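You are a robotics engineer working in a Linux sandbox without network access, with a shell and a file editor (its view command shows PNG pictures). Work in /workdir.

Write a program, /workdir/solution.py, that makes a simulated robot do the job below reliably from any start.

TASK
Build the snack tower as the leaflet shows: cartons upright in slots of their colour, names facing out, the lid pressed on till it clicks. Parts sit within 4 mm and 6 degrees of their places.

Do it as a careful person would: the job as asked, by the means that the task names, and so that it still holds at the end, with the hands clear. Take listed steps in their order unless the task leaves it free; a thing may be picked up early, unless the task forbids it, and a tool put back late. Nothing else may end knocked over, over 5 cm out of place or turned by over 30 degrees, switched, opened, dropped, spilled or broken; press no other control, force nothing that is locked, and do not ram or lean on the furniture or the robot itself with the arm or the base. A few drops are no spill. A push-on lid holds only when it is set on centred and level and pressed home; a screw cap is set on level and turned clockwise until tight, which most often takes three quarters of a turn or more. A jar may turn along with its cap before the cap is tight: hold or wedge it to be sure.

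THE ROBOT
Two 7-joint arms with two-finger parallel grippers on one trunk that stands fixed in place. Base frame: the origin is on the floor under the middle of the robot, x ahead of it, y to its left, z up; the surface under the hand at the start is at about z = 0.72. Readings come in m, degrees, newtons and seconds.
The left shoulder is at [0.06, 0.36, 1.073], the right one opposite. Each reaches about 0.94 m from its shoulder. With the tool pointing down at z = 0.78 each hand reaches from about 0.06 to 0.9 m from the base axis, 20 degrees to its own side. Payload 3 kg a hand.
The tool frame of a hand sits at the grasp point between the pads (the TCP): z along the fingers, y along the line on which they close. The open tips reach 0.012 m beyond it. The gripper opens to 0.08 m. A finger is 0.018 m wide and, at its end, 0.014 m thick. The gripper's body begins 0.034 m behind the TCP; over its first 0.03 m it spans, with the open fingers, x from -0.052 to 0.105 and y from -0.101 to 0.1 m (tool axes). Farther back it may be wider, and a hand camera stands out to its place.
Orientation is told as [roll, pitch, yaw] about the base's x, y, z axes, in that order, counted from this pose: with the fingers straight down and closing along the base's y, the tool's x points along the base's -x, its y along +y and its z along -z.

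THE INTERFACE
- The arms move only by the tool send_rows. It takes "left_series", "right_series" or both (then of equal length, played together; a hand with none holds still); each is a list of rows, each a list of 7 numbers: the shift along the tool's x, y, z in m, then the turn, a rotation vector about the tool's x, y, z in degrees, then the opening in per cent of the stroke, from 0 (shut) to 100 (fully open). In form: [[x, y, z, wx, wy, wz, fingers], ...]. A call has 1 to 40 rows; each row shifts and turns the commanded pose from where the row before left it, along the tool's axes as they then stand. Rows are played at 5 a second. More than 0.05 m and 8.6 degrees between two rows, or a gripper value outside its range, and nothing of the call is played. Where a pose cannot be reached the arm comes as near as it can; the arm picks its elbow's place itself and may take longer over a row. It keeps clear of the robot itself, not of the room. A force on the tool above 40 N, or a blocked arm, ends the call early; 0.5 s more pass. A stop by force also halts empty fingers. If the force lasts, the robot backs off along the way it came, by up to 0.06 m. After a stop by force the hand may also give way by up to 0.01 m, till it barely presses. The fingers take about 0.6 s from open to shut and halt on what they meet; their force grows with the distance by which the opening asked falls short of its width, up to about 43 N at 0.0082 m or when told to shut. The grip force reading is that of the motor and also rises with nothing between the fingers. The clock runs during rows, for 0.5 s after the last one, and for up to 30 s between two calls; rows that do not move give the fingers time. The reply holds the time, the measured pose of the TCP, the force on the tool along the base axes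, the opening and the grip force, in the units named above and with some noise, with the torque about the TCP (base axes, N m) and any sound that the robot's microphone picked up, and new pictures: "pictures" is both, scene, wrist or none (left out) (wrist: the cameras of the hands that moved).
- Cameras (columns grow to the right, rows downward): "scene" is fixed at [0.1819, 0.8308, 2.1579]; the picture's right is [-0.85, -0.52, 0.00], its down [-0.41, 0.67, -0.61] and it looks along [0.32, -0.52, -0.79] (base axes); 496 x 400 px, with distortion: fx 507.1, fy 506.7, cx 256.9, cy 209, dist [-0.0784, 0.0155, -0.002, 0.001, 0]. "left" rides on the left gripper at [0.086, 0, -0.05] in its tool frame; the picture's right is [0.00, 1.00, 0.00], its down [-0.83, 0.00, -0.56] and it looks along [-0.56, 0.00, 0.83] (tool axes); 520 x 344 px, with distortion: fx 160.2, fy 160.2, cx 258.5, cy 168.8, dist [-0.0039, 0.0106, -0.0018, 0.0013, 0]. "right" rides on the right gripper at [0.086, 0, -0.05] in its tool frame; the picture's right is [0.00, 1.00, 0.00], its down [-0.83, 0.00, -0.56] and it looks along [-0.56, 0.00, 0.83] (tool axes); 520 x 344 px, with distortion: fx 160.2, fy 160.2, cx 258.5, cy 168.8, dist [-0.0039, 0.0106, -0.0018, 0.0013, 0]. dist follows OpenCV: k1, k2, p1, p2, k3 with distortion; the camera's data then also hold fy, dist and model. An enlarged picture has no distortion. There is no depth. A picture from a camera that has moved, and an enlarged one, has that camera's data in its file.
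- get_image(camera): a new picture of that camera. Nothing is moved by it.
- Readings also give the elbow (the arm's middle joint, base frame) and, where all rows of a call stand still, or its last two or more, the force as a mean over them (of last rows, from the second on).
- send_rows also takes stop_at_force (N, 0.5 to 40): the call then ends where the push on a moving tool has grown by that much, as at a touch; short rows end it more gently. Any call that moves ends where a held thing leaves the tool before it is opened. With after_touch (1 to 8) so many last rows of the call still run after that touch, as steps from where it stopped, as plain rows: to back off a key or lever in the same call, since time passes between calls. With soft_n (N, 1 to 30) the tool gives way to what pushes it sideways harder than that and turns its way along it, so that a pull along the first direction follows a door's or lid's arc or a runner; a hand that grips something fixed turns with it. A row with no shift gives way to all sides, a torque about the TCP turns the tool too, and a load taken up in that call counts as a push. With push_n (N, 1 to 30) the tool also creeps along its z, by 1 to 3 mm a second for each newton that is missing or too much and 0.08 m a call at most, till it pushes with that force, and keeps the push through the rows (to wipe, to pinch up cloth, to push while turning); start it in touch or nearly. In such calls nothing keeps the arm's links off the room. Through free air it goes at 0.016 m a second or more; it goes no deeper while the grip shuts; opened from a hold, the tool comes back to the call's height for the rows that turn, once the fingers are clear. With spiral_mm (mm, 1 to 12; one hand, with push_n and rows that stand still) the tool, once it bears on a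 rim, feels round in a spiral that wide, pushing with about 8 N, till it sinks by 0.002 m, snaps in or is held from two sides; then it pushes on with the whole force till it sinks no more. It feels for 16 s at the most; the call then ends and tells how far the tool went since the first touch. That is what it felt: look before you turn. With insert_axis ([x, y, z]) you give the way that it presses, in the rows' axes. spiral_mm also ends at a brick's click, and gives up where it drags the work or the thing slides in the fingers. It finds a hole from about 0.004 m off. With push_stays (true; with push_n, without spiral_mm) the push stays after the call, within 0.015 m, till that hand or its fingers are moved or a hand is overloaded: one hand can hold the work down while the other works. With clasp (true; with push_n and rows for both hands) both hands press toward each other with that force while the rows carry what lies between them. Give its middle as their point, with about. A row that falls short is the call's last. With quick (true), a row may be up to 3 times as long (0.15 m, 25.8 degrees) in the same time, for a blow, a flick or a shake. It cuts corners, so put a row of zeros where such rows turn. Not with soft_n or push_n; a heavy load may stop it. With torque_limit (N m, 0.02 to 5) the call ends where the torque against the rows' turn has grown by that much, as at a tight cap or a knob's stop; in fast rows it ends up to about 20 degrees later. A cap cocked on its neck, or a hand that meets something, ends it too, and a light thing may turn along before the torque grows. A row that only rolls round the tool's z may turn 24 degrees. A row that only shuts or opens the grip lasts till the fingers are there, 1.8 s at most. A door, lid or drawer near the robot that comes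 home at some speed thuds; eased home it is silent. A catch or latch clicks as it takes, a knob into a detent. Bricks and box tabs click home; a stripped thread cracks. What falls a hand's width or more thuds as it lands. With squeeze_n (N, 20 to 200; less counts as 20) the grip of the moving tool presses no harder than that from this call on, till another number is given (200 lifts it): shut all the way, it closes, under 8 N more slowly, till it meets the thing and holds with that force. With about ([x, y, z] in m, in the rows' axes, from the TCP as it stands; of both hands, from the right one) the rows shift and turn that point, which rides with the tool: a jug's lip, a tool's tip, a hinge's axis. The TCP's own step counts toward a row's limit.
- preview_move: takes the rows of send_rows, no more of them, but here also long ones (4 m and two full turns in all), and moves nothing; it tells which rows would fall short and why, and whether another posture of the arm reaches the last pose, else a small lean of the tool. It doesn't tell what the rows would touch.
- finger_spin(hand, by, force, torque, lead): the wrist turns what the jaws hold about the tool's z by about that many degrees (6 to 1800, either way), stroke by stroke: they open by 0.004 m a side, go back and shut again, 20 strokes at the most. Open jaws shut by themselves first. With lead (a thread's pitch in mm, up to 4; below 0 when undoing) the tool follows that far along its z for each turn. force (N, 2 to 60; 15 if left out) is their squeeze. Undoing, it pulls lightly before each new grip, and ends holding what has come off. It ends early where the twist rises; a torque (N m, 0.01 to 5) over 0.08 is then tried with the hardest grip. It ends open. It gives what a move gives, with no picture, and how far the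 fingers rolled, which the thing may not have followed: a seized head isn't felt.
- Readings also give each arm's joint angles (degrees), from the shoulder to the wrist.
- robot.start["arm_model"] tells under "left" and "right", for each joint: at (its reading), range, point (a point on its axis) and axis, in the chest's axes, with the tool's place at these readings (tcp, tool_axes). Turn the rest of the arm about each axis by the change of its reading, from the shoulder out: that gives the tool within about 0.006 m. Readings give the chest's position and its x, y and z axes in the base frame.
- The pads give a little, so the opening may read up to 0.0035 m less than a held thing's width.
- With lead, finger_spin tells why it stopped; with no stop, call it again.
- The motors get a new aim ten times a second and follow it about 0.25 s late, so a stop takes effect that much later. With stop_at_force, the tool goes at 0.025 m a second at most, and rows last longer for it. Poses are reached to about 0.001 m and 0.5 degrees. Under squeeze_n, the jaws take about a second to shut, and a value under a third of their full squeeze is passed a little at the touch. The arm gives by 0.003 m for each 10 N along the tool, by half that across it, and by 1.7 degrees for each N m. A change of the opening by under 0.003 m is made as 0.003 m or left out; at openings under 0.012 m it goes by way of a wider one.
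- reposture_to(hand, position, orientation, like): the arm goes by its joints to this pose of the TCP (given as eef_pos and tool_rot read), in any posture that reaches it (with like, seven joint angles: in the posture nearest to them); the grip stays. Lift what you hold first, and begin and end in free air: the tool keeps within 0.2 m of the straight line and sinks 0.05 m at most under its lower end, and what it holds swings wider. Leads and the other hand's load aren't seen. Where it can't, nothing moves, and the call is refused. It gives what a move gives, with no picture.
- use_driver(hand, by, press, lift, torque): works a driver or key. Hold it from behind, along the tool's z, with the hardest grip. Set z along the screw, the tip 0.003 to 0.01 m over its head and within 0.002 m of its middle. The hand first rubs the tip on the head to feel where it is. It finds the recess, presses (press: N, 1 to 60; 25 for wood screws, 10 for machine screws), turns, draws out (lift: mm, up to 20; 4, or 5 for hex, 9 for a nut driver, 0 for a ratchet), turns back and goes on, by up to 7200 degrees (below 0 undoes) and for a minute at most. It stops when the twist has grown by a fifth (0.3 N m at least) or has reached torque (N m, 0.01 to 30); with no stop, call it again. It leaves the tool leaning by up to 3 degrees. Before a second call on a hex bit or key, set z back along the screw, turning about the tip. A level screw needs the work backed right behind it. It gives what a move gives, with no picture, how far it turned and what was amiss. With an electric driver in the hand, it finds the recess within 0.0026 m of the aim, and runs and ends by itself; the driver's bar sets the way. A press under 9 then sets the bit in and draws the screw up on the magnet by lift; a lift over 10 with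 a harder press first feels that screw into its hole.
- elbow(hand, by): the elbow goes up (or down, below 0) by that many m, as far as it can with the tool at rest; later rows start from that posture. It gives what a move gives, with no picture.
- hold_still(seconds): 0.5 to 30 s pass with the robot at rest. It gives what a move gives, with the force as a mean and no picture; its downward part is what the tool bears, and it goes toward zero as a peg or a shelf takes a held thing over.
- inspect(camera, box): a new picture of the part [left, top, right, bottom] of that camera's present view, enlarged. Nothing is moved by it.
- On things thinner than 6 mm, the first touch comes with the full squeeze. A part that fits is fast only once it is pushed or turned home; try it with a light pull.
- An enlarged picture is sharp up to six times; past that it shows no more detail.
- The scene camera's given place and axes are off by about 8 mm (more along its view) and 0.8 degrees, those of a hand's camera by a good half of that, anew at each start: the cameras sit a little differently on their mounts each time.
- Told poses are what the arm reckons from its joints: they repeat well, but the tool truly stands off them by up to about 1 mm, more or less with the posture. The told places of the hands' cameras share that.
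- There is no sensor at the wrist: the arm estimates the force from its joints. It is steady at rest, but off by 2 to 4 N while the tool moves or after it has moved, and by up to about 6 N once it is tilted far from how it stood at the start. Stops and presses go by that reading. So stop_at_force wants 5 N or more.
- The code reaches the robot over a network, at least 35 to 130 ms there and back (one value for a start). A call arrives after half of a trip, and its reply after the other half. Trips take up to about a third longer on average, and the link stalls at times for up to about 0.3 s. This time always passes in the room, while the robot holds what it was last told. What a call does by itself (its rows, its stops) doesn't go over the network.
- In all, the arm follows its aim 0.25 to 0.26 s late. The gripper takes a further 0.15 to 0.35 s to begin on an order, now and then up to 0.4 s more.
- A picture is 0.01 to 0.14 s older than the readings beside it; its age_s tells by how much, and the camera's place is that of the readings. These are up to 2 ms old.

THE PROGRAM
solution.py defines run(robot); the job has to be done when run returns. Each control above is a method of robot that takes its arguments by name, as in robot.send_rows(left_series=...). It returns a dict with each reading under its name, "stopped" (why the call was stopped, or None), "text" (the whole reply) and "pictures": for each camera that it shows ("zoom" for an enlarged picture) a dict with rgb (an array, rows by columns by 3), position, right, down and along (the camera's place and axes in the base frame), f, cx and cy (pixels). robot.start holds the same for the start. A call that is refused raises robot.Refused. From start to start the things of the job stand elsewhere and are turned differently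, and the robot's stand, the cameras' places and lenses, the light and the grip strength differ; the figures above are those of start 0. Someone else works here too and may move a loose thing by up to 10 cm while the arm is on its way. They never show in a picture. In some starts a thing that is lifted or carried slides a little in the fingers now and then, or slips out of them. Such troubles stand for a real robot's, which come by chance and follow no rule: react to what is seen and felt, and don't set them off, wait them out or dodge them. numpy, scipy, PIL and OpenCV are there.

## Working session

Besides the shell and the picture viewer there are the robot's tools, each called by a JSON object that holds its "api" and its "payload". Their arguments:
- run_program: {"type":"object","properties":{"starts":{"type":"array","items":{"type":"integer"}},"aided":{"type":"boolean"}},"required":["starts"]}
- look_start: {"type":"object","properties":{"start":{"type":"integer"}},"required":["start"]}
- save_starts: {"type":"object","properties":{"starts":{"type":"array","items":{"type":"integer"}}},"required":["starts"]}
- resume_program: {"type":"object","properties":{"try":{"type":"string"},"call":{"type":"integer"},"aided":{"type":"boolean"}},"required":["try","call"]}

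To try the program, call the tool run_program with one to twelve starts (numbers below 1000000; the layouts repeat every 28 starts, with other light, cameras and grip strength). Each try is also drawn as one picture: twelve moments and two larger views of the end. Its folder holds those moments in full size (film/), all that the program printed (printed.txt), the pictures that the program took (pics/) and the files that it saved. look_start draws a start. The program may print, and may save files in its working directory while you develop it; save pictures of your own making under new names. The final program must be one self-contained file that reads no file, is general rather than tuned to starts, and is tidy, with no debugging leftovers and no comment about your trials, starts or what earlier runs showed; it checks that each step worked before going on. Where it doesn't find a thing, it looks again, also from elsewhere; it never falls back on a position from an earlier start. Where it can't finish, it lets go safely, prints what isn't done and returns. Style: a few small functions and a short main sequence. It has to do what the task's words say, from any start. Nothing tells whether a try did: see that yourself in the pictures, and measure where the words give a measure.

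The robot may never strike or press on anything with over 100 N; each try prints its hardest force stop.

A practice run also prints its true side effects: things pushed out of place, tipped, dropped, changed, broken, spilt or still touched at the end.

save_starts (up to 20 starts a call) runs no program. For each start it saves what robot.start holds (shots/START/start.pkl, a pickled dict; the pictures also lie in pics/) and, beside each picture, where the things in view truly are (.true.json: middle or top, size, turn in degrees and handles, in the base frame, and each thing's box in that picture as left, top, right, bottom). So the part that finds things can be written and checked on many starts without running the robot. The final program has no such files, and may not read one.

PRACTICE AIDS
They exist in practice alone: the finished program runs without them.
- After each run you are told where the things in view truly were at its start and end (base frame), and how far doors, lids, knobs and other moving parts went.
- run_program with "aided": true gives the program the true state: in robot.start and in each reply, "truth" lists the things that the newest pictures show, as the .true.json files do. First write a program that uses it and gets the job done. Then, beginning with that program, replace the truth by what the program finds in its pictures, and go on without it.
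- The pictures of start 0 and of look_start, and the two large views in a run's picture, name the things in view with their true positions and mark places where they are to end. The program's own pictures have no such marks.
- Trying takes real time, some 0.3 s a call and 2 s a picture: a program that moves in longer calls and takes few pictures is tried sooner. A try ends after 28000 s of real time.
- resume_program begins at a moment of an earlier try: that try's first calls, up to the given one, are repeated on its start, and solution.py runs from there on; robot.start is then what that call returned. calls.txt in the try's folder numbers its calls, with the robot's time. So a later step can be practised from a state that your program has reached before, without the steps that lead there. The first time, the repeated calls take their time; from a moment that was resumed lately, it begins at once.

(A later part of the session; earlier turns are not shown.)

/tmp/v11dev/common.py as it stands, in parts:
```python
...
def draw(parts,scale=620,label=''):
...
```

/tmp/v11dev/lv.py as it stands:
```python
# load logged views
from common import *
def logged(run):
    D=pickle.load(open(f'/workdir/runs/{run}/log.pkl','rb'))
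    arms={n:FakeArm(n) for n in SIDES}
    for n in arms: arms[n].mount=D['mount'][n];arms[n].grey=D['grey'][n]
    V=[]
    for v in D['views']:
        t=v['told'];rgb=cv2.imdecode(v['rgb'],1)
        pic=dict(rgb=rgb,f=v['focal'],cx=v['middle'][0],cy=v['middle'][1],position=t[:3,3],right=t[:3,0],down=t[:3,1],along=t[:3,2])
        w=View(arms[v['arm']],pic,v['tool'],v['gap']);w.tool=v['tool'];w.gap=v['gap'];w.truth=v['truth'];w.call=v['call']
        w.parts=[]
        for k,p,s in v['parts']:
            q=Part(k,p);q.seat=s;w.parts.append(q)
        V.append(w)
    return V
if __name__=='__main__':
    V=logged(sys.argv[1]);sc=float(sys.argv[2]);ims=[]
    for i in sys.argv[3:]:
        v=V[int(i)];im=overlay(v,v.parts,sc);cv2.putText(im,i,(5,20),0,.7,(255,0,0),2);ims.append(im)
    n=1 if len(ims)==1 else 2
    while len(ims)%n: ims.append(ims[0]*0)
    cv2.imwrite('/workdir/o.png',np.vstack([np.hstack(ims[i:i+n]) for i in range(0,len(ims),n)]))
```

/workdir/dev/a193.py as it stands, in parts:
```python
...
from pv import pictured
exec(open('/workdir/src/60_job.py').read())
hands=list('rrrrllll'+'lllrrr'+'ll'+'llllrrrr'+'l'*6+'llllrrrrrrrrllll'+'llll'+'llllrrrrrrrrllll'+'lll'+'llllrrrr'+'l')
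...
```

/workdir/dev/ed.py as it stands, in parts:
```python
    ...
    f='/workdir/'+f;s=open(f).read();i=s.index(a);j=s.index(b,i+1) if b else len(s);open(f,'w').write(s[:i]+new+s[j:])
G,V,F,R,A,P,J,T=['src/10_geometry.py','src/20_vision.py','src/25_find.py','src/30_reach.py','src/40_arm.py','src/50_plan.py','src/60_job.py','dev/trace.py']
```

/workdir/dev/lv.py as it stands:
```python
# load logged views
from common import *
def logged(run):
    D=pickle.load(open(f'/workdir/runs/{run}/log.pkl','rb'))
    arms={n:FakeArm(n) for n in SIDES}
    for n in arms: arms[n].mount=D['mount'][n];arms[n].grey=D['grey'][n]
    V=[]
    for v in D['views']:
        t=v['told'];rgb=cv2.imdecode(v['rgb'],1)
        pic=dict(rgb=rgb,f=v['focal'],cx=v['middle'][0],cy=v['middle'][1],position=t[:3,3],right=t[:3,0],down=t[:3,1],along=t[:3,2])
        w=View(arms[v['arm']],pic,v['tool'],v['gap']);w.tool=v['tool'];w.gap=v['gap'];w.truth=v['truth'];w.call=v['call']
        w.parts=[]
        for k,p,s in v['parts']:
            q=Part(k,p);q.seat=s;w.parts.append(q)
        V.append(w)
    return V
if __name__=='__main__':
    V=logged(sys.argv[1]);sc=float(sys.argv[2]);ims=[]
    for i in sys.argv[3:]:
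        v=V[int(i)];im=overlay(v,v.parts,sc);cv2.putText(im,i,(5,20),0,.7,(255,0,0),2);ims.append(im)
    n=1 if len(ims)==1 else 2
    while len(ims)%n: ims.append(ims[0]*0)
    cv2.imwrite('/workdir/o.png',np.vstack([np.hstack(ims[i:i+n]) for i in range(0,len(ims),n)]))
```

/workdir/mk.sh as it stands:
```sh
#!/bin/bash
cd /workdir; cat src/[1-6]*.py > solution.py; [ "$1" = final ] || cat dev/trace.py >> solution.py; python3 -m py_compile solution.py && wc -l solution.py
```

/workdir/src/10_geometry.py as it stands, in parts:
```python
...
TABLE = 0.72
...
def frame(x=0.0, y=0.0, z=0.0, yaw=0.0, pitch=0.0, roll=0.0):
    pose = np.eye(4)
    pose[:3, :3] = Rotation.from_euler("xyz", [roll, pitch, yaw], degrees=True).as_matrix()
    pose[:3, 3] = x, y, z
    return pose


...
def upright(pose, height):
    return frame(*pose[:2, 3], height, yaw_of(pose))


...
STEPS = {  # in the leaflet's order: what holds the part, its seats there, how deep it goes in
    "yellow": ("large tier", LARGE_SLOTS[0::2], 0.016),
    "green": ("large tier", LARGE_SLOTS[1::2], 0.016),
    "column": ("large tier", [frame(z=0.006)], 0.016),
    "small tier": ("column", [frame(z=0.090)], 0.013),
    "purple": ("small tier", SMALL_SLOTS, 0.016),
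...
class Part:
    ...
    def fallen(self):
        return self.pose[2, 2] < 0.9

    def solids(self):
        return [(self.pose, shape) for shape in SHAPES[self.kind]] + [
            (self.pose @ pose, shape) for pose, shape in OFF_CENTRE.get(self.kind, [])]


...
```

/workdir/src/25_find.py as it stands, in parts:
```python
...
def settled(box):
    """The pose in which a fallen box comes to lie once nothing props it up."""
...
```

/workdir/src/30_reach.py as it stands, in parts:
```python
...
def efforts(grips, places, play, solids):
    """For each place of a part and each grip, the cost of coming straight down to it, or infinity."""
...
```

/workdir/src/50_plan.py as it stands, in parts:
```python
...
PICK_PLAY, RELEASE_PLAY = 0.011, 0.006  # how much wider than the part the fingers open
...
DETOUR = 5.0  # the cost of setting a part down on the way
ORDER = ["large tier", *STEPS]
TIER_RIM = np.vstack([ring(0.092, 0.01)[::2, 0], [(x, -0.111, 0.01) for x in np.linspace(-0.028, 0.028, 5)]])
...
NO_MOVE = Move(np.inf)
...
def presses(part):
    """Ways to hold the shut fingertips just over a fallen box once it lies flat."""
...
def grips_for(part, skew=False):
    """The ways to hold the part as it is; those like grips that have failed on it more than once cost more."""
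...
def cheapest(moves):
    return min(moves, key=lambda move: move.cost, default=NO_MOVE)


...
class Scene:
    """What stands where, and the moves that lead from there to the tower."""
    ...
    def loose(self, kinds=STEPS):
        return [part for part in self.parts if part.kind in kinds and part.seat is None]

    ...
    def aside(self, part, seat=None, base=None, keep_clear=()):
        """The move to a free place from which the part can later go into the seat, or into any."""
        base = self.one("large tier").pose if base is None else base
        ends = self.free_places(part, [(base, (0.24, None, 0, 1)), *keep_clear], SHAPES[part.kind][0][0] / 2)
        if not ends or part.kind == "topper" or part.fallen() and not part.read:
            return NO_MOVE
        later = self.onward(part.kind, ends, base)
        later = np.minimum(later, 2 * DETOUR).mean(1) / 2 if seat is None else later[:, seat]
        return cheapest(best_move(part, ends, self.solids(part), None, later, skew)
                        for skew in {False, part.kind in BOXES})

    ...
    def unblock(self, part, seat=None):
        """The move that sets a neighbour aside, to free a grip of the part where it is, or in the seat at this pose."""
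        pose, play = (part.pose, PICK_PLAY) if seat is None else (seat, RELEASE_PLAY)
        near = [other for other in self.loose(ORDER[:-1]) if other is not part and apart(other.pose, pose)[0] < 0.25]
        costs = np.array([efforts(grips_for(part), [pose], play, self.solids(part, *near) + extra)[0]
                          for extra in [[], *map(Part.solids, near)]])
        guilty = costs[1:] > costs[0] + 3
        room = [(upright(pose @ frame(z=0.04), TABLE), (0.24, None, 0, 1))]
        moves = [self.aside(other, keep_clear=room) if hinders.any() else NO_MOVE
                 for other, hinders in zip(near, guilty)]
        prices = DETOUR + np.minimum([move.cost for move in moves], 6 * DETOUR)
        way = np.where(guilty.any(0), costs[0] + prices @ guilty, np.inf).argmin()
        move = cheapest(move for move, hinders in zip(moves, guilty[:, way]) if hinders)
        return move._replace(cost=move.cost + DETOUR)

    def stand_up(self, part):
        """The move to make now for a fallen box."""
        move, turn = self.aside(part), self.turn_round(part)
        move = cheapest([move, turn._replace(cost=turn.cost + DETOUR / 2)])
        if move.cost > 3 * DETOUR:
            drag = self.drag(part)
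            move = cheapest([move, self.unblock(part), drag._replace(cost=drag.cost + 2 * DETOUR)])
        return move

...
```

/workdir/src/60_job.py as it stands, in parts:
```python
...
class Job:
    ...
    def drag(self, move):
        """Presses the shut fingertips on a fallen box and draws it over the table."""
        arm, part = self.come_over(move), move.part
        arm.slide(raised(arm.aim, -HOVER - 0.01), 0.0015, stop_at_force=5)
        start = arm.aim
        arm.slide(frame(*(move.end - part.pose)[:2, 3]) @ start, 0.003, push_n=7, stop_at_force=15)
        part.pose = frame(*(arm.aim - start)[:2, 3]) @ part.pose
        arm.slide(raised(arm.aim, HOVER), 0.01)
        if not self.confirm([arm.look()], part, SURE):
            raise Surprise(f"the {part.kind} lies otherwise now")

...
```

```bash
cd /workdir && for s in 2 7; do echo == $s; grep -E " (take|drag) |RAISED|FALLEN" runs/065_start$s/log.txt | cut -c1-170 | head -$([ $s = 2 ] && echo 12 || echo 34); done; for s in 11 193; do echo == $s; grep -E " (take|drag) |RAISED|FALLEN|!call" runs/065_start$s/log.txt | cut -c1-220; done
```

```text
== 2
  79.1 take yellow cost 7.4 side -1 tilt 45 w52 (0.6912 0.2082 0.7200 y-2.7 t0.0) -> None (0.7166 -0.0335 0.7640 y46.4 t90.0) call 32
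 153.2 FALLEN yellow (0.6461 0.0256 0.7396 y68.2 t89.8)ERR [-0.6 -0.4 -1.2] yaw 24 tilt 90/90
 192.0 take lid cost 5.8 side 1 tilt 10 w24 (0.5963 -0.0762 0.7200 y2.5 t0.0) -> None (0.7050 0.2700 0.7200 y120.0 t0.0) call 65
 219.1 take purple cost 5.7 side 1 tilt 10 w38 (0.5526 0.0219 0.7200 y15.3 t0.0) -> None (0.5250 0.0450 0.7200 y60.0 t0.0) call 77
 241.2 take purple cost 5.8 side 1 tilt 10 w38 (0.5249 0.0441 0.7200 y60.6 t0.0) -> None (0.5250 0.0450 0.7200 y60.0 t0.0) call 89
 259.6 take purple cost 5.7 side 1 tilt 10 w38 (0.5238 0.0435 0.7200 y59.5 t0.0) -> None (0.5250 0.0450 0.7200 y60.0 t0.0) call 101
 271.4 RAISED Surprise stopped in row 4 (left hand): the held thing left the tool; the commanded pose is now the measured one
 310.6 take purple cost 5.7 side 1 tilt 10 w38 (0.5257 0.0435 0.7200 y60.8 t0.0) -> None (0.5250 0.0450 0.7200 y60.0 t0.0) call 128
 349.4 take purple cost 5.8 side 1 tilt 10 w38 (0.5248 0.0458 0.7200 y59.5 t0.0) -> None (0.5250 0.0450 0.7200 y60.0 t0.0) call 143
 368.1 take purple cost 5.7 side 1 tilt 10 w38 (0.5251 0.0443 0.7200 y59.6 t0.0) -> None (0.5250 0.0450 0.7200 y60.0 t0.0) call 155
 386.7 take purple cost 5.8 side 1 tilt 10 w38 (0.5250 0.0455 0.7200 y59.3 t0.0) -> None (0.5250 0.0450 0.7200 y60.0 t0.0) call 167
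 405.0 take purple cost 5.7 side 1 tilt 10 w38 (0.5250 0.0446 0.7200 y59.4 t0.0) -> None (0.5250 0.0450 0.7200 y60.0 t0.0) call 179
== 7
  88.2 take green cost 6.3 side -1 tilt 45 w52 (0.6056 0.1695 0.7200 y-87.6 t0.0) -> None (0.6055 -0.1215 0.7640 y-137.7 t90.0) call 38
 174.9 FALLEN green (0.5967 -0.1279 0.7401 y74.3 t89.6)ERR [ 0.4 -0.3 -0.5] yaw -151 tilt 90/90
 225.8 take lid cost 6.5 side -1 tilt 20 w24 (0.5743 -0.2262 0.7200 y4.9 t0.0) -> None (0.4650 -0.2700 0.7200 y0.0 t0.0) call 79
 251.0 take purple cost 5.7 side -1 tilt 10 w16 (0.5484 -0.0962 0.7200 y-6.8 t0.0) -> None (0.7650 -0.2700 0.7200 y30.0 t0.0) call 91
 274.0 drag green cost 11.5 side -1 tilt 85 w0 (0.5981 -0.1277 0.7401 y73.5 t89.6) -> None (0.6688 -0.1984 0.7401 y73.5 t89.6) call 103
 298.8 take purple cost 5.8 side -1 tilt 0 w38 (0.7636 -0.2700 0.7200 y30.8 t0.0) -> None (0.5850 0.1500 0.7200 y-30.0 t0.0) call 110
 325.4 drag green cost 11.5 side -1 tilt 80 w0 (0.6712 -0.1958 0.7401 y74.0 t89.6) -> None (0.6912 -0.1958 0.7401 y74.0 t89.6) call 122
 349.5 drag green cost 11.5 side -1 tilt 90 w0 (0.6912 -0.1943 0.7401 y69.9 t89.6) -> None (0.7112 -0.1943 0.7401 y69.9 t89.6) call 131
 373.4 RAISED Surprise the green lies otherwise now
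 414.7 FALLEN green (0.7055 -0.1970 0.7300 y38.2 t90.0)ERR [-0.3 -1.6  0. ] yaw -180 tilt 90/90
 457.2 take green cost 2.0 side -1 tilt 55 w52 (0.7060 -0.1972 0.7300 y38.3 t90.0) -> None (0.5400 -0.1200 0.7200 y-150.0 t0.0) call 161
 478.4 RAISED Surprise the purple is not where it was
 553.2 take green cost 2.0 side -1 tilt 55 w52 (0.7063 -0.1965 0.7300 y38.1 t90.0) -> None (0.5400 -0.1200 0.7200 y-150.0 t0.0) call 203
 577.4 RAISED Surprise the green is not where it was
 650.7 take green cost 4.4 side -1 tilt 65 w52 (0.7047 -0.1971 0.7300 y39.1 t90.0) -> None (0.7050 -0.2700 0.7200 y0.0 t0.0) call 245
 681.3 take yellow cost 2.4 side -1 tilt 55 w52 (0.5176 0.0818 0.7200 y-134.8 t0.0) -> None (0.6032 -0.1268 0.7640 y-128.7 t90.0) call 259
 742.8 FALLEN yellow (0.6702 -0.1854 0.7402 y-153.2 t89.6)ERR [ 0.7 -1.4 -1.1] yaw -26 tilt 90/90
 785.8 take green cost 5.2 side -1 tilt 0 w20 (0.7043 -0.2710 0.7200 y179.6 t0.0) -> None (0.7650 -0.2700 0.7200 y120.0 t0.0) call 291
 807.1 RAISED Surprise the green is not where it was
 848.0 take green cost 5.0 side -1 tilt 0 w20 (0.7648 -0.2700 0.7200 y119.9 t0.0) -> None (0.7650 -0.2700 0.7200 y120.0 t0.0) call 325
 884.5 take green cost 5.0 side -1 tilt 0 w20 (0.7642 -0.2687 0.7200 y116.1 t0.0) -> None (0.7650 -0.2700 0.7200 y120.0 t0.0) call 340
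 902.6 take green cost 5.0 side -1 tilt 0 w20 (0.7648 -0.2696 0.7200 y116.5 t0.0) -> None (0.7650 -0.2700 0.7200 y120.0 t0.0) call 352
 920.8 take green cost 5.0 side -1 tilt 0 w20 (0.7655 -0.2700 0.7200 y119.6 t0.0) -> None (0.7650 -0.2700 0.7200 y120.0 t0.0) call 364
 939.5 take green cost 5.0 side -1 tilt 0 w20 (0.7656 -0.2699 0.7200 y119.3 t0.0) -> None (0.7650 -0.2700 0.7200 y120.0 t0.0) call 376
 962.6 take green cost 5.0 side -1 tilt 0 w20 (0.7638 -0.2679 0.7200 y116.7 t0.0) -> None (0.7650 -0.2700 0.7200 y120.0 t0.0) call 393
 985.7 take green cost 5.0 side -1 tilt 0 w20 (0.7645 -0.2685 0.7200 y116.5 t0.0) -> None (0.7650 -0.2700 0.7200 y120.0 t0.0) call 410
1004.0 take green cost 5.0 side -1 tilt 0 w20 (0.7651 -0.2697 0.7200 y119.7 t0.0) -> None (0.7650 -0.2700 0.7200 y120.0 t0.0) call 422
1022.6 take green cost 5.0 side -1 tilt 0 w20 (0.7652 -0.2700 0.7200 y119.8 t0.0) -> None (0.7650 -0.2700 0.7200 y120.0 t0.0) call 434
1040.8 take green cost 5.0 side -1 tilt 0 w20 (0.7655 -0.2698 0.7200 y120.2 t0.0) -> None (0.7650 -0.2700 0.7200 y120.0 t0.0) call 446
1063.8 take green cost 5.0 side -1 tilt 0 w20 (0.7650 -0.2690 0.7200 y116.3 t0.0) -> None (0.7650 -0.2700 0.7200 y120.0 t0.0) call 463
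1082.2 take green cost 5.0 side -1 tilt 0 w20 (0.7641 -0.2672 0.7200 y116.4 t0.0) -> None (0.7650 -0.2700 0.7200 y120.0 t0.0) call 475
1100.2 take green cost 5.0 side -1 tilt 0 w20 (0.7658 -0.2695 0.7200 y118.4 t0.0) -> None (0.7650 -0.2700 0.7200 y120.0 t0.0) call 487
1118.6 take green cost 5.0 side -1 tilt 0 w20 (0.7667 -0.2721 0.7200 y116.8 t0.0) -> None (0.7650 -0.2700 0.7200 y120.0 t0.0) call 499
1136.5 take green cost 5.0 side -1 tilt 0 w20 (0.7648 -0.2697 0.7200 y117.2 t0.0) -> None (0.7650 -0.2700 0.7200 y120.0 t0.0) call 511
== 11
  77.9 take yellow cost 5.9 side 1 tilt 45 w52 (0.7020 0.1724 0.7200 y123.5 t0.0) -> None (0.7989 -0.0730 0.7640 y97.2 t90.0) call 31
  98.6 RAISED Surprise the purple is not where it was
 139.6 take green cost 5.3 side 1 tilt 45 w52 (0.6592 0.2728 0.7200 y-108.6 t0.0) -> None (0.7994 -0.0776 0.7640 y-88.8 t90.0) call 55
 214.3 FALLEN green (0.7150 -0.0855 0.7401 y121.2 t89.6)ERR [-0.   0.9 -0.6] yaw -152 tilt 90/90
 248.2 take yellow cost 5.4 side -1 tilt 0 w20 (0.7533 -0.1549 0.7200 y77.0 t0.0) -> None (0.6300 0.1500 0.7200 y0.0 t0.0) call 87
 268.6 drag green cost 11.4 side -1 tilt 90 w0 (0.8028 -0.0808 0.7407 y-115.3 t89.6) -> None (0.7924 -0.1194 0.7407 y-115.3 t89.6) call 99
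 280.2     !call 103 right stopped: stopped in row 23 (right hand): the force on the tool changed by as much as was asked; the commanded pose now lies on the row's line, as far along as the tool got heard: None F [-0.1, 
 285.5 RAISED Surprise the green lies otherwise now
 326.6 FALLEN green (0.8018 -0.0920 0.7300 y-89.1 t90.0)ERR [-0.2  0.3  0. ] yaw -0 tilt 90/90
 370.1 drag green cost 11.7 side -1 tilt 90 w0 (0.8014 -0.0912 0.7300 y-88.8 t90.0) -> None (0.7962 -0.1105 0.7300 y-88.8 t90.0) call 129
 385.7     !call 133 right stopped: stopped in row 34 (right hand): the force on the tool changed by as much as was asked; the commanded pose now lies on the row's line, as far along as the tool got heard: None F [0.0, -
 387.9     !call 134 right stopped: None heard: None F [-0.3, 3.0, 7.9] [0.7257, -0.1093, 0.7515] gap 0.0
 389.6 take green cost 7.7 side 1 tilt 65 w52 (0.7972 -0.1077 0.7300 y-88.7 t90.0) -> None (0.7200 0.2850 0.7200 y0.0 t0.0) call 136
== 193
  82.7 take yellow cost 3.3 side 1 tilt 55 w52 (0.7263 0.2721 0.7200 y-12.3 t0.0) -> None (0.7527 -0.0575 0.7640 y-77.9 t90.0) call 37
 123.5 RAISED Surprise the green is not where it was
 162.0 take purple cost 3.3 side -1 tilt 55 w38 (0.4662 -0.2736 0.7200 y-148.9 t0.0) -> None (0.5982 -0.0186 0.7620 y-133.7 t90.0) call 66
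 238.8 FALLEN purple (0.6452 -0.0682 0.7363 y-168.0 t89.9)ERR [ 0.  -0.1 -1.7] yaw -39 tilt 90/90
 283.6 drag purple cost 11.6 side -1 tilt 94 w0 (0.5918 -0.0242 0.7364 y89.2 t89.9) -> None (0.6484 -0.0807 0.7364 y89.2 t89.9) call 104
 299.2     !call 108 right stopped: stopped in row 35 (right hand): the force on the tool changed by as much as was asked; the commanded pose now lies on the row's line, as far along as the tool got heard: None F [0.1, 3
 305.4     !call 109 right stopped: None heard: None F [-0.7, 1.9, 7.0] [0.6893, -0.1206, 0.7489] gap 0.0
 307.2 RAISED Surprise the purple lies otherwise now
 349.8 FALLEN purple (0.6442 -0.0863 0.7280 y53.3 t90.0)ERR [ 0.3 -0.3  0. ] yaw 179 tilt 90/90
 392.5 take purple cost 2.4 side -1 tilt 45 w38 (0.6443 -0.0886 0.7280 y53.1 t90.0) -> None (0.6600 -0.1500 0.7200 y-120.0 t0.0) call 136
```

```bash
cd /workdir/dev && cat t_topple.py t_stress.py mktopple.py; cat > h65.py <<'E'
from lv import *
def scene(run,call):
    V=logged(run);first=[v for v in V if v.parts][0].parts;v=[v for v in V if v.call>call][0]
    sc=Scene(first);sc.parts=v.parts
    for p in sc.parts: p.read=True
    return sc
if __name__=='__main__':
  ims=[]
  for run,call in(('065_start2',65),('065_start2',89),('065_start7',291),('065_start7',325)):
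    sc=scene(run,call);p=sc.fallen()[0];w=grips_for(p);e=efforts(w,[p.pose],PICK_PLAY,sc.solids(p))[0];e0=efforts(w,[p.pose],PICK_PLAY,sc.solids(*sc.loose(ORDER[:-1])))[0]
    print(run,call,'take',np.sort(e)[:3].round(1),'alone',np.sort(e0)[:5].round(1),'press',efforts(presses(p),[p.pose],0,sc.solids(p)).min().round(1),[(n,round(getattr(sc,n)(p).cost,1)) for n in('aside','turn_round','drag','unblock')])
    ims.append(draw(sc.parts))
  cv2.imwrite('/workdir/o.png',np.vstack([np.hstack(ims[:2]),np.hstack(ims[2:])]))
E
OMP_NUM_THREADS=1 python3 h65.py
```

```text
from t_stress import *
T=pickle.load(open('/workdir/dev/topples.pkl','rb'))
def scene(i):
    P=[]
    for k,p,s in T[i][1]: q=Part(k,p);q.seat=s;q.read=True;P.append(q)
    sc=Scene(P);sc.ground=T[i][2];return sc
def stand(sc):
    o=[]
    for n in range(8):
        if not sc.fallen(): return o
        m=cheapest(map(sc.stand_up,sc.fallen()))
        if m.cost==np.inf: return o+['FAIL']
        m.part.pose=m.end;o.append(say(m).replace('ASIDE','LAY' if m.part.fallen() else 'UP')+'w%.0f'%(m.grip.width*1000))
    return o+['FAIL LOOP']
if __name__=='__main__':
    for i in eval(sys.argv[1]):
        sc=scene(i);p=sc.fallen()[0];t=time.time();print(i,T[i][0],p.kind,'flat' if p.pose[2,3]<TABLE+.012 else 'edge',*stand(sc),'(%.0fs)'%(time.time()-t),flush=True)
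from common import *
import os
W=pickle.load(open('/workdir/dev/worlds28.pkl','rb'))
def say(m):
    t=np.degrees(np.arccos(min(1,-m.grip.hold[2,2])))
    return '%s%s%s:%s%.0f/%.1f'%(m.part.kind[0],'>' if m.seat is not None else '-ASIDE',m.seat if m.seat is not None else '','l' if m.grip.side>0 else 'r',t,m.cost)
def shove(sc,rng,kinds):
    for _ in range(50):
        L=sc.loose(kinds)
        if not L: return ''
        p=L[rng.integers(len(L))];a=rng.uniform(0,6.283);d=rng.uniform(.03,.1)
        q=frame(d*np.cos(a),d*np.sin(a))@p.pose@frame(yaw=rng.uniform(-20,20))
        rim=apply(q,outline(Part(p.kind,q))[0][:,0])
        if distance(rim,solids_of(sc.parts,p)).min()>.006 and cv2.pointPolygonTest(sc.ground,tuple(q[:2,3]),True)>-.05:
            p.pose=q;return 'SHOVE-%s'%p.kind[0]
    return ''
def save(sc,name): pickle.dump(([(p.kind,p.pose,p.seat) for p in sc.parts],sc.ground),open('/workdir/dev/fails/%s.pkl'%name,'wb'))
def restore(name):
    L,g=pickle.load(open('/workdir/dev/fails/%s.pkl'%name,'rb'));P=[]
    for k,p,s in L: q=Part(k,p);q.seat=s;q.read=True;P.append(q)
    sc=Scene(P);sc.ground=g;return sc
def go(sc,name,rng=None,when=(),keep=True):
    o=[];n=0
    for k in STEPS:
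        for i in range(14):
            if not sc.open_seats(k): break
            if n in when: o.append(shove(sc,rng,ORDER[1:-1]))
            n+=1
            m=sc.rescue(k) or sc.next_move(k)
            if m.cost==np.inf or i==13:
                if keep: save(sc,name)
                return o+['FAIL','LOOP' if i==13 else 'NOWAY',k]
            m.part.pose,m.part.seat=m.end if m.seat is None or k=='topper' else sc.open_seats(k)[m.seat],m.seat
            if m.seat is None or m.cost>5: o.append(say(m))
    return o
def sim(seed,shoves):
    rng=np.random.default_rng(seed);parts=[Part(k,p@frame(*rng.normal(0,.0007,2),0,rng.normal(0,.5))) for k,p in W[seed%28]]
    for p in parts: p.read=True
    sc=Scene(parts);o=[];tier=sc.one('large tier');m,hit=sc.tier_move()
    if m.part:
        o.append('DRAG%s%.0f'%(((m.end-tier.pose)[:2,3]*1000).round(),wrap(yaw_of(m.end)-yaw_of(tier.pose))))
        for p in hit:
            a=sc.aside(p,None,m.end,tier.solids())
            if a.cost==np.inf: return o+['FAIL hit']
            p.pose=a.end;o.append(say(a))
        tier.pose=m.end@frame(*rng.normal(0,.001,2),0,rng.normal(0,1))
    return o+go(sc,str(seed),rng,set(rng.integers(0,12,shoves)))
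if __name__=='__main__':
    os.makedirs('/workdir/dev/fails',exist_ok=True)
    for seed in eval(sys.argv[1]):
        t=time.time();print(seed,seed%28,*sim(seed,int(sys.argv[2])),'(%.0fs)'%(time.time()-t),flush=True)
# scenes in which the box about to be taken has toppled beside its place
from t_stress import *
def topple(sc,p,rng):
    for _ in range(40):
        turn,_,top=rests(p.kind)[int(rng.random()<.3)];h=SHAPES[p.kind][0][3]
        way=p.pose@frame(*rng.normal(0,.008,2),0,turn+180*rng.integers(2)+rng.normal(0,20))
        place=upright(way@frame(y=-rng.uniform(.4,.85)*h),TABLE)@frame(yaw=180*(rng.random()<.1))
        q=laid(p.kind,place,turn+180*rng.integers(2),top)
        if distance(apply(q,outline(Part(p.kind,q))[0][:,0]),solids_of(sc.parts,p)).min()>.001: return q
out=[]
for seed in eval(sys.argv[1]):
    rng=np.random.default_rng(seed);parts=[Part(k,p) for k,p in W[seed%28]]
    for p in parts: p.read=True
    sc=Scene(parts);tier=sc.one('large tier');m,hit=sc.tier_move()
    if m.part:
        for p in hit: p.pose=sc.aside(p,None,m.end,tier.solids()).end
        tier.pose=m.end
    for k in list(STEPS)[:5]:
        while sc.open_seats(k):
            m=sc.rescue(k) or sc.next_move(k)
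            if m.part.kind in BOXES:
                for i in range(2):
                    q=topple(sc,m.part,rng)
                    if q is not None: out.append((seed,[(p.kind,q if p is m.part else p.pose,p.seat) for p in sc.parts],sc.ground))
            m.part.pose,m.part.seat=m.end if m.seat is None else sc.open_seats(k)[m.seat],m.seat
pickle.dump(out,open(sys.argv[2],'wb'));print(len(out))
065_start2 65 take [51.2 51.3 51.3] alone [50.7 50.7 51.2 51.3 51.3] press 0.0 [('aside', np.float64(61.1)), ('turn_round', np.float64(inf)), ('drag', np.float64(2.3)), ('unblock', np.float64(5.8))]
065_start2 89 take [50.7 50.7 51.2] alone [50.7 50.7 51.2 51.3 51.3] press 0.0 [('aside', np.float64(55.4)), ('turn_round', np.float64(54.6)), ('drag', np.float64(1.4)), ('unblock', np.float64(5.8))]
065_start7 291 take [57.  58.1 58.2] alone [57.  58.  58.1 58.2 58.2] press 0.1 [('aside', np.float64(67.1)), ('turn_round', np.float64(60.9)), ('drag', np.float64(1.7)), ('unblock', np.float64(5.2))]
065_start7 325 take [57.  58.  58.1] alone [57.  58.  58.1 58.2 58.2] press 0.1 [('aside', np.float64(58.4)), ('turn_round', np.float64(60.7)), ('drag', np.float64(1.6)), ('unblock', np.float64(5.0))]
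```

View /workdir/o.png

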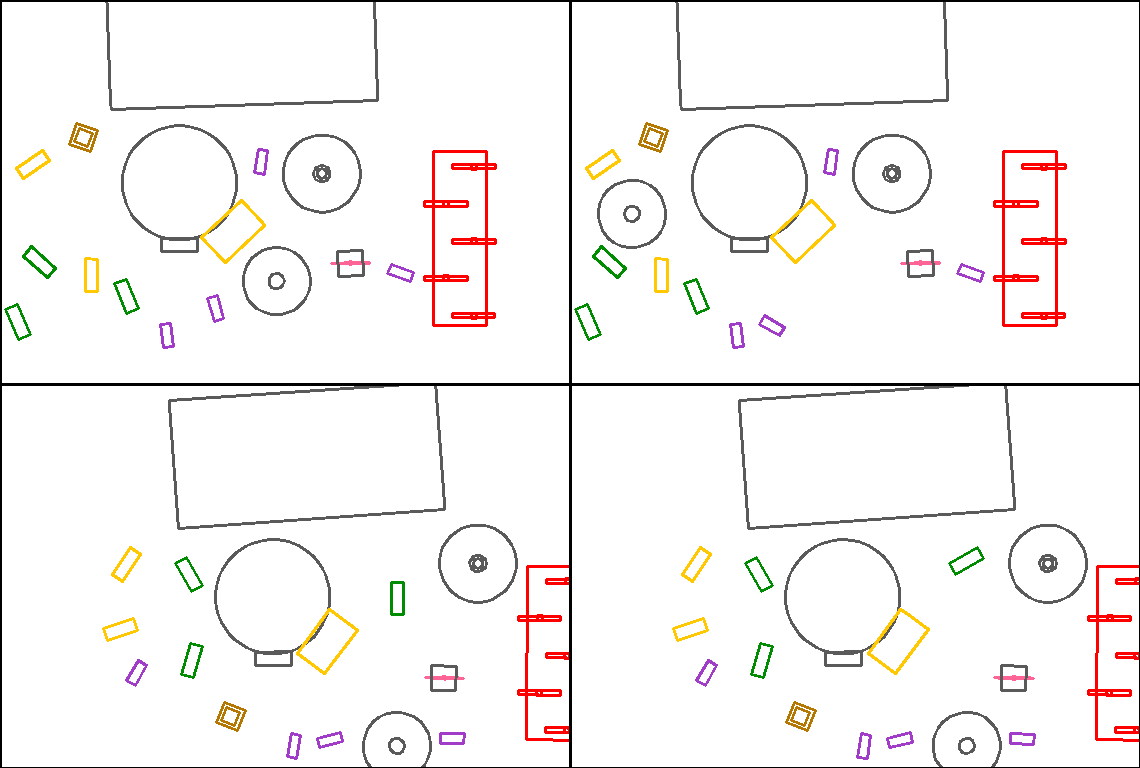

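```bash
cd /workdir && python3 - <<'E'
p='src/50_plan.py';s=open(p).read()
old=s[s.index("        costs = np.array([efforts(grips_for(part), [pose], play"):s.index("    def stand_up(self, part):")]
new='''        ways = grips_for(part)
        costs = np.array([efforts(ways, [pose], play, self.solids(part, *near) + extra)[0]
                          for extra in [[], *map(Part.solids, near)]])
        guilty = costs[1:] > costs[0] + 3
        room = [(upright(pose @ frame(z=0.04), TABLE), ELBOW_ROOM)]
        moves = [self.aside(other, keep_clear=room) if hinders.any() else NO_MOVE
                 for other, hinders in zip(near, guilty)]
        prices = DETOUR + np.minimum([move.cost for move in moves], 6 * DETOUR)
        way = np.where(guilty.any(0), costs[0] + prices @ guilty, np.inf).argmin()
        move = cheapest(move for move, hinders in zip(moves, guilty[:, way]) if hinders)
        if move.cost < np.inf and efforts(ways[[way]], [pose], play, Part(move.part.kind, move.end).solids()) > (
                costs[0, way] + 3):
            room.append((upright(pose @ ways.hold[way] @ frame(z=-0.12), TABLE), ELBOW_ROOM))
            move = self.aside(move.part, keep_clear=room)
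        return move._replace(cost=move.cost + max(costs[0, way], DETOUR))

'''
new=new.replace('''        if move.cost < np.inf and efforts(ways[[way]], [pose], play, Part(move.part.kind, move.end).solids()) > (
                costs[0, way] + 3):
''','''        if move.part and part.fallen():  # the hand leans far out over a fallen part
''').replace('ELBOW_ROOM','HAND_ROOM')
s=s.replace(old,new)
s=s.replace('[(base, (0.24, None, 0, 1)), *keep_clear]','[(base, HAND_ROOM), *keep_clear]')
s=s.replace('ORDER = ["large tier", *STEPS]','HAND_ROOM = (0.24, None, 0, 1)  # the space to keep free around a place where the hand will work\nORDER = ["large tier", *STEPS]')
open(p,'w').write(s)
p='src/60_job.py';s=open(p).read()
s=s.replace('part.pose = frame(*(arm.aim - start)[:2, 3]) @ part.pose','part.pose = frame(*(arm.aim - start)[:2, 3]) @ settled(part)')
open(p,'w').write(s)
E
cd dev; export OMP_NUM_THREADS=1; python3 h65.py; cp t_topple.py t_stress.py /tmp/v11dev/
(cd /tmp/v11dev && nohup python3 t_topple.py "range(0,690,2)" > top11.txt 2>&1 &); (nohup python3 t_topple.py "range(0,690,2)" > top12.txt 2>&1 &); sleep 480; wc -l top12.txt /tmp/v11dev/top11.txt
```

```text
065_start2 65 take [51.2 51.3 51.3] alone [50.7 50.7 51.2 51.3 51.3] press 0.0 [('aside', np.float64(61.1)), ('turn_round', np.float64(inf)), ('drag', np.float64(2.3)), ('unblock', np.float64(51.6))]
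065_start2 89 take [50.7 50.7 51.2] alone [50.7 50.7 51.2 51.3 51.3] press 0.0 [('aside', np.float64(55.4)), ('turn_round', np.float64(54.6)), ('drag', np.float64(1.4)), ('unblock', np.float64(55.4))]
065_start7 291 take [57.  58.1 58.2] alone [57.  58.  58.1 58.2 58.2] press 0.1 [('aside', np.float64(67.1)), ('turn_round', np.float64(60.9)), ('drag', np.float64(1.7)), ('unblock', np.float64(58.4))]
065_start7 325 take [57.  58.  58.1] alone [57.  58.  58.1 58.2 58.2] press 0.1 [('aside', np.float64(58.4)), ('turn_round', np.float64(60.7)), ('drag', np.float64(1.6)), ('unblock', np.float64(58.9))]
  101 top12.txt
  103 /tmp/v11dev/top11.txt
  204 total
```

```bash
cd /workdir/dev; while pgrep -f t_topple.py >/dev/null; do sleep 10; done; for f in /tmp/v11dev/top11.txt top12.txt; do echo $f $(wc -l < $f) fail $(grep -c FAIL $f) loop $(grep -c LOOP $f); done; diff <(sed 's/ ([0-9]*s)//' /tmp/v11dev/top11.txt) <(sed 's/ ([0-9]*s)//' top12.txt) | grep FAIL | cut -c1-200; echo; grep FAIL top12.txt | cut -c1-200
```

```text
Still running in the background as job /tmp/bash_jobs.1000/aee3a3003532 (pid 5607).
```

```bash
cd /workdir/dev; pgrep -af t_topple.py | cut -c1-120; kill -- -$(cat /tmp/bash_jobs.1000/aee3a3003532/pid); for f in /tmp/v11dev/top11.txt top12.txt; do echo $f $(wc -l < $f) fail $(grep -c FAIL $f) loop $(grep -c LOOP $f); done; diff <(sed 's/ ([0-9]*s)//' /tmp/v11dev/top11.txt) <(sed 's/ ([0-9]*s)//' top12.txt) | grep FAIL | cut -c1-200; echo; grep FAIL top12.txt | cut -c1-200
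```

```text
/tmp/v11dev/top11.txt 274 fail 2 loop 0
top12.txt 273 fail 2 loop 0

234 0 green flat FAIL (2s)
508 14 yellow flat FAIL (3s)
```

```bash
cd /workdir/dev; for i in $(seq 56); do kill -0 5465 2>/dev/null || kill -0 5467 2>/dev/null || break; sleep 10; done; for f in /tmp/v11dev/top11.txt top12.txt; do echo $f $(wc -l < $f) fail $(grep -c FAIL $f) loop $(grep -c LOOP $f); done; diff <(sed 's/ ([0-9]*s)//' /tmp/v11dev/top11.txt) <(sed 's/ ([0-9]*s)//' top12.txt) | grep '^[<>]' | cut -c1-180 | head -30; grep FAIL top12.txt
```

```text
/tmp/v11dev/top11.txt 348 fail 2 loop 0
top12.txt 348 fail 2 loop 0
< 528 23 green edge c-UP:l10/5.3w36 g-LAY:l125/6.0w20 g-UP:l55/0.4w20
> 528 23 green edge c-UP:l10/5.2w36 g-LAY:l125/6.0w20 g-UP:l55/0.4w20
< 556 12 yellow edge g-UP:l10/5.6w20 y-UP:l55/0.1w20
> 556 12 yellow edge g-UP:l10/5.7w20 y-UP:l55/0.1w20
<   File "/tmp/v11dev/t_topple.py", line 17, in <module>
>   File "/workdir/dev/t_topple.py", line 17, in <module>
<   File "/tmp/v11dev/t_topple.py", line 5, in scene
>   File "/workdir/dev/t_topple.py", line 5, in scene
234 0 green flat FAIL (2s)
508 14 yellow flat FAIL (3s)
```

```bash
cd /workdir && tail -1 dev/top12.txt && python3 dev/mkprop.py 2; cd dev; export OMP_NUM_THREADS=1; (nohup python3 t_stress.py "range(0,56)" 2 > st12a.txt 2>&1 &)
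```

```text
IndexError: list index out of range
1679 solution.py
```

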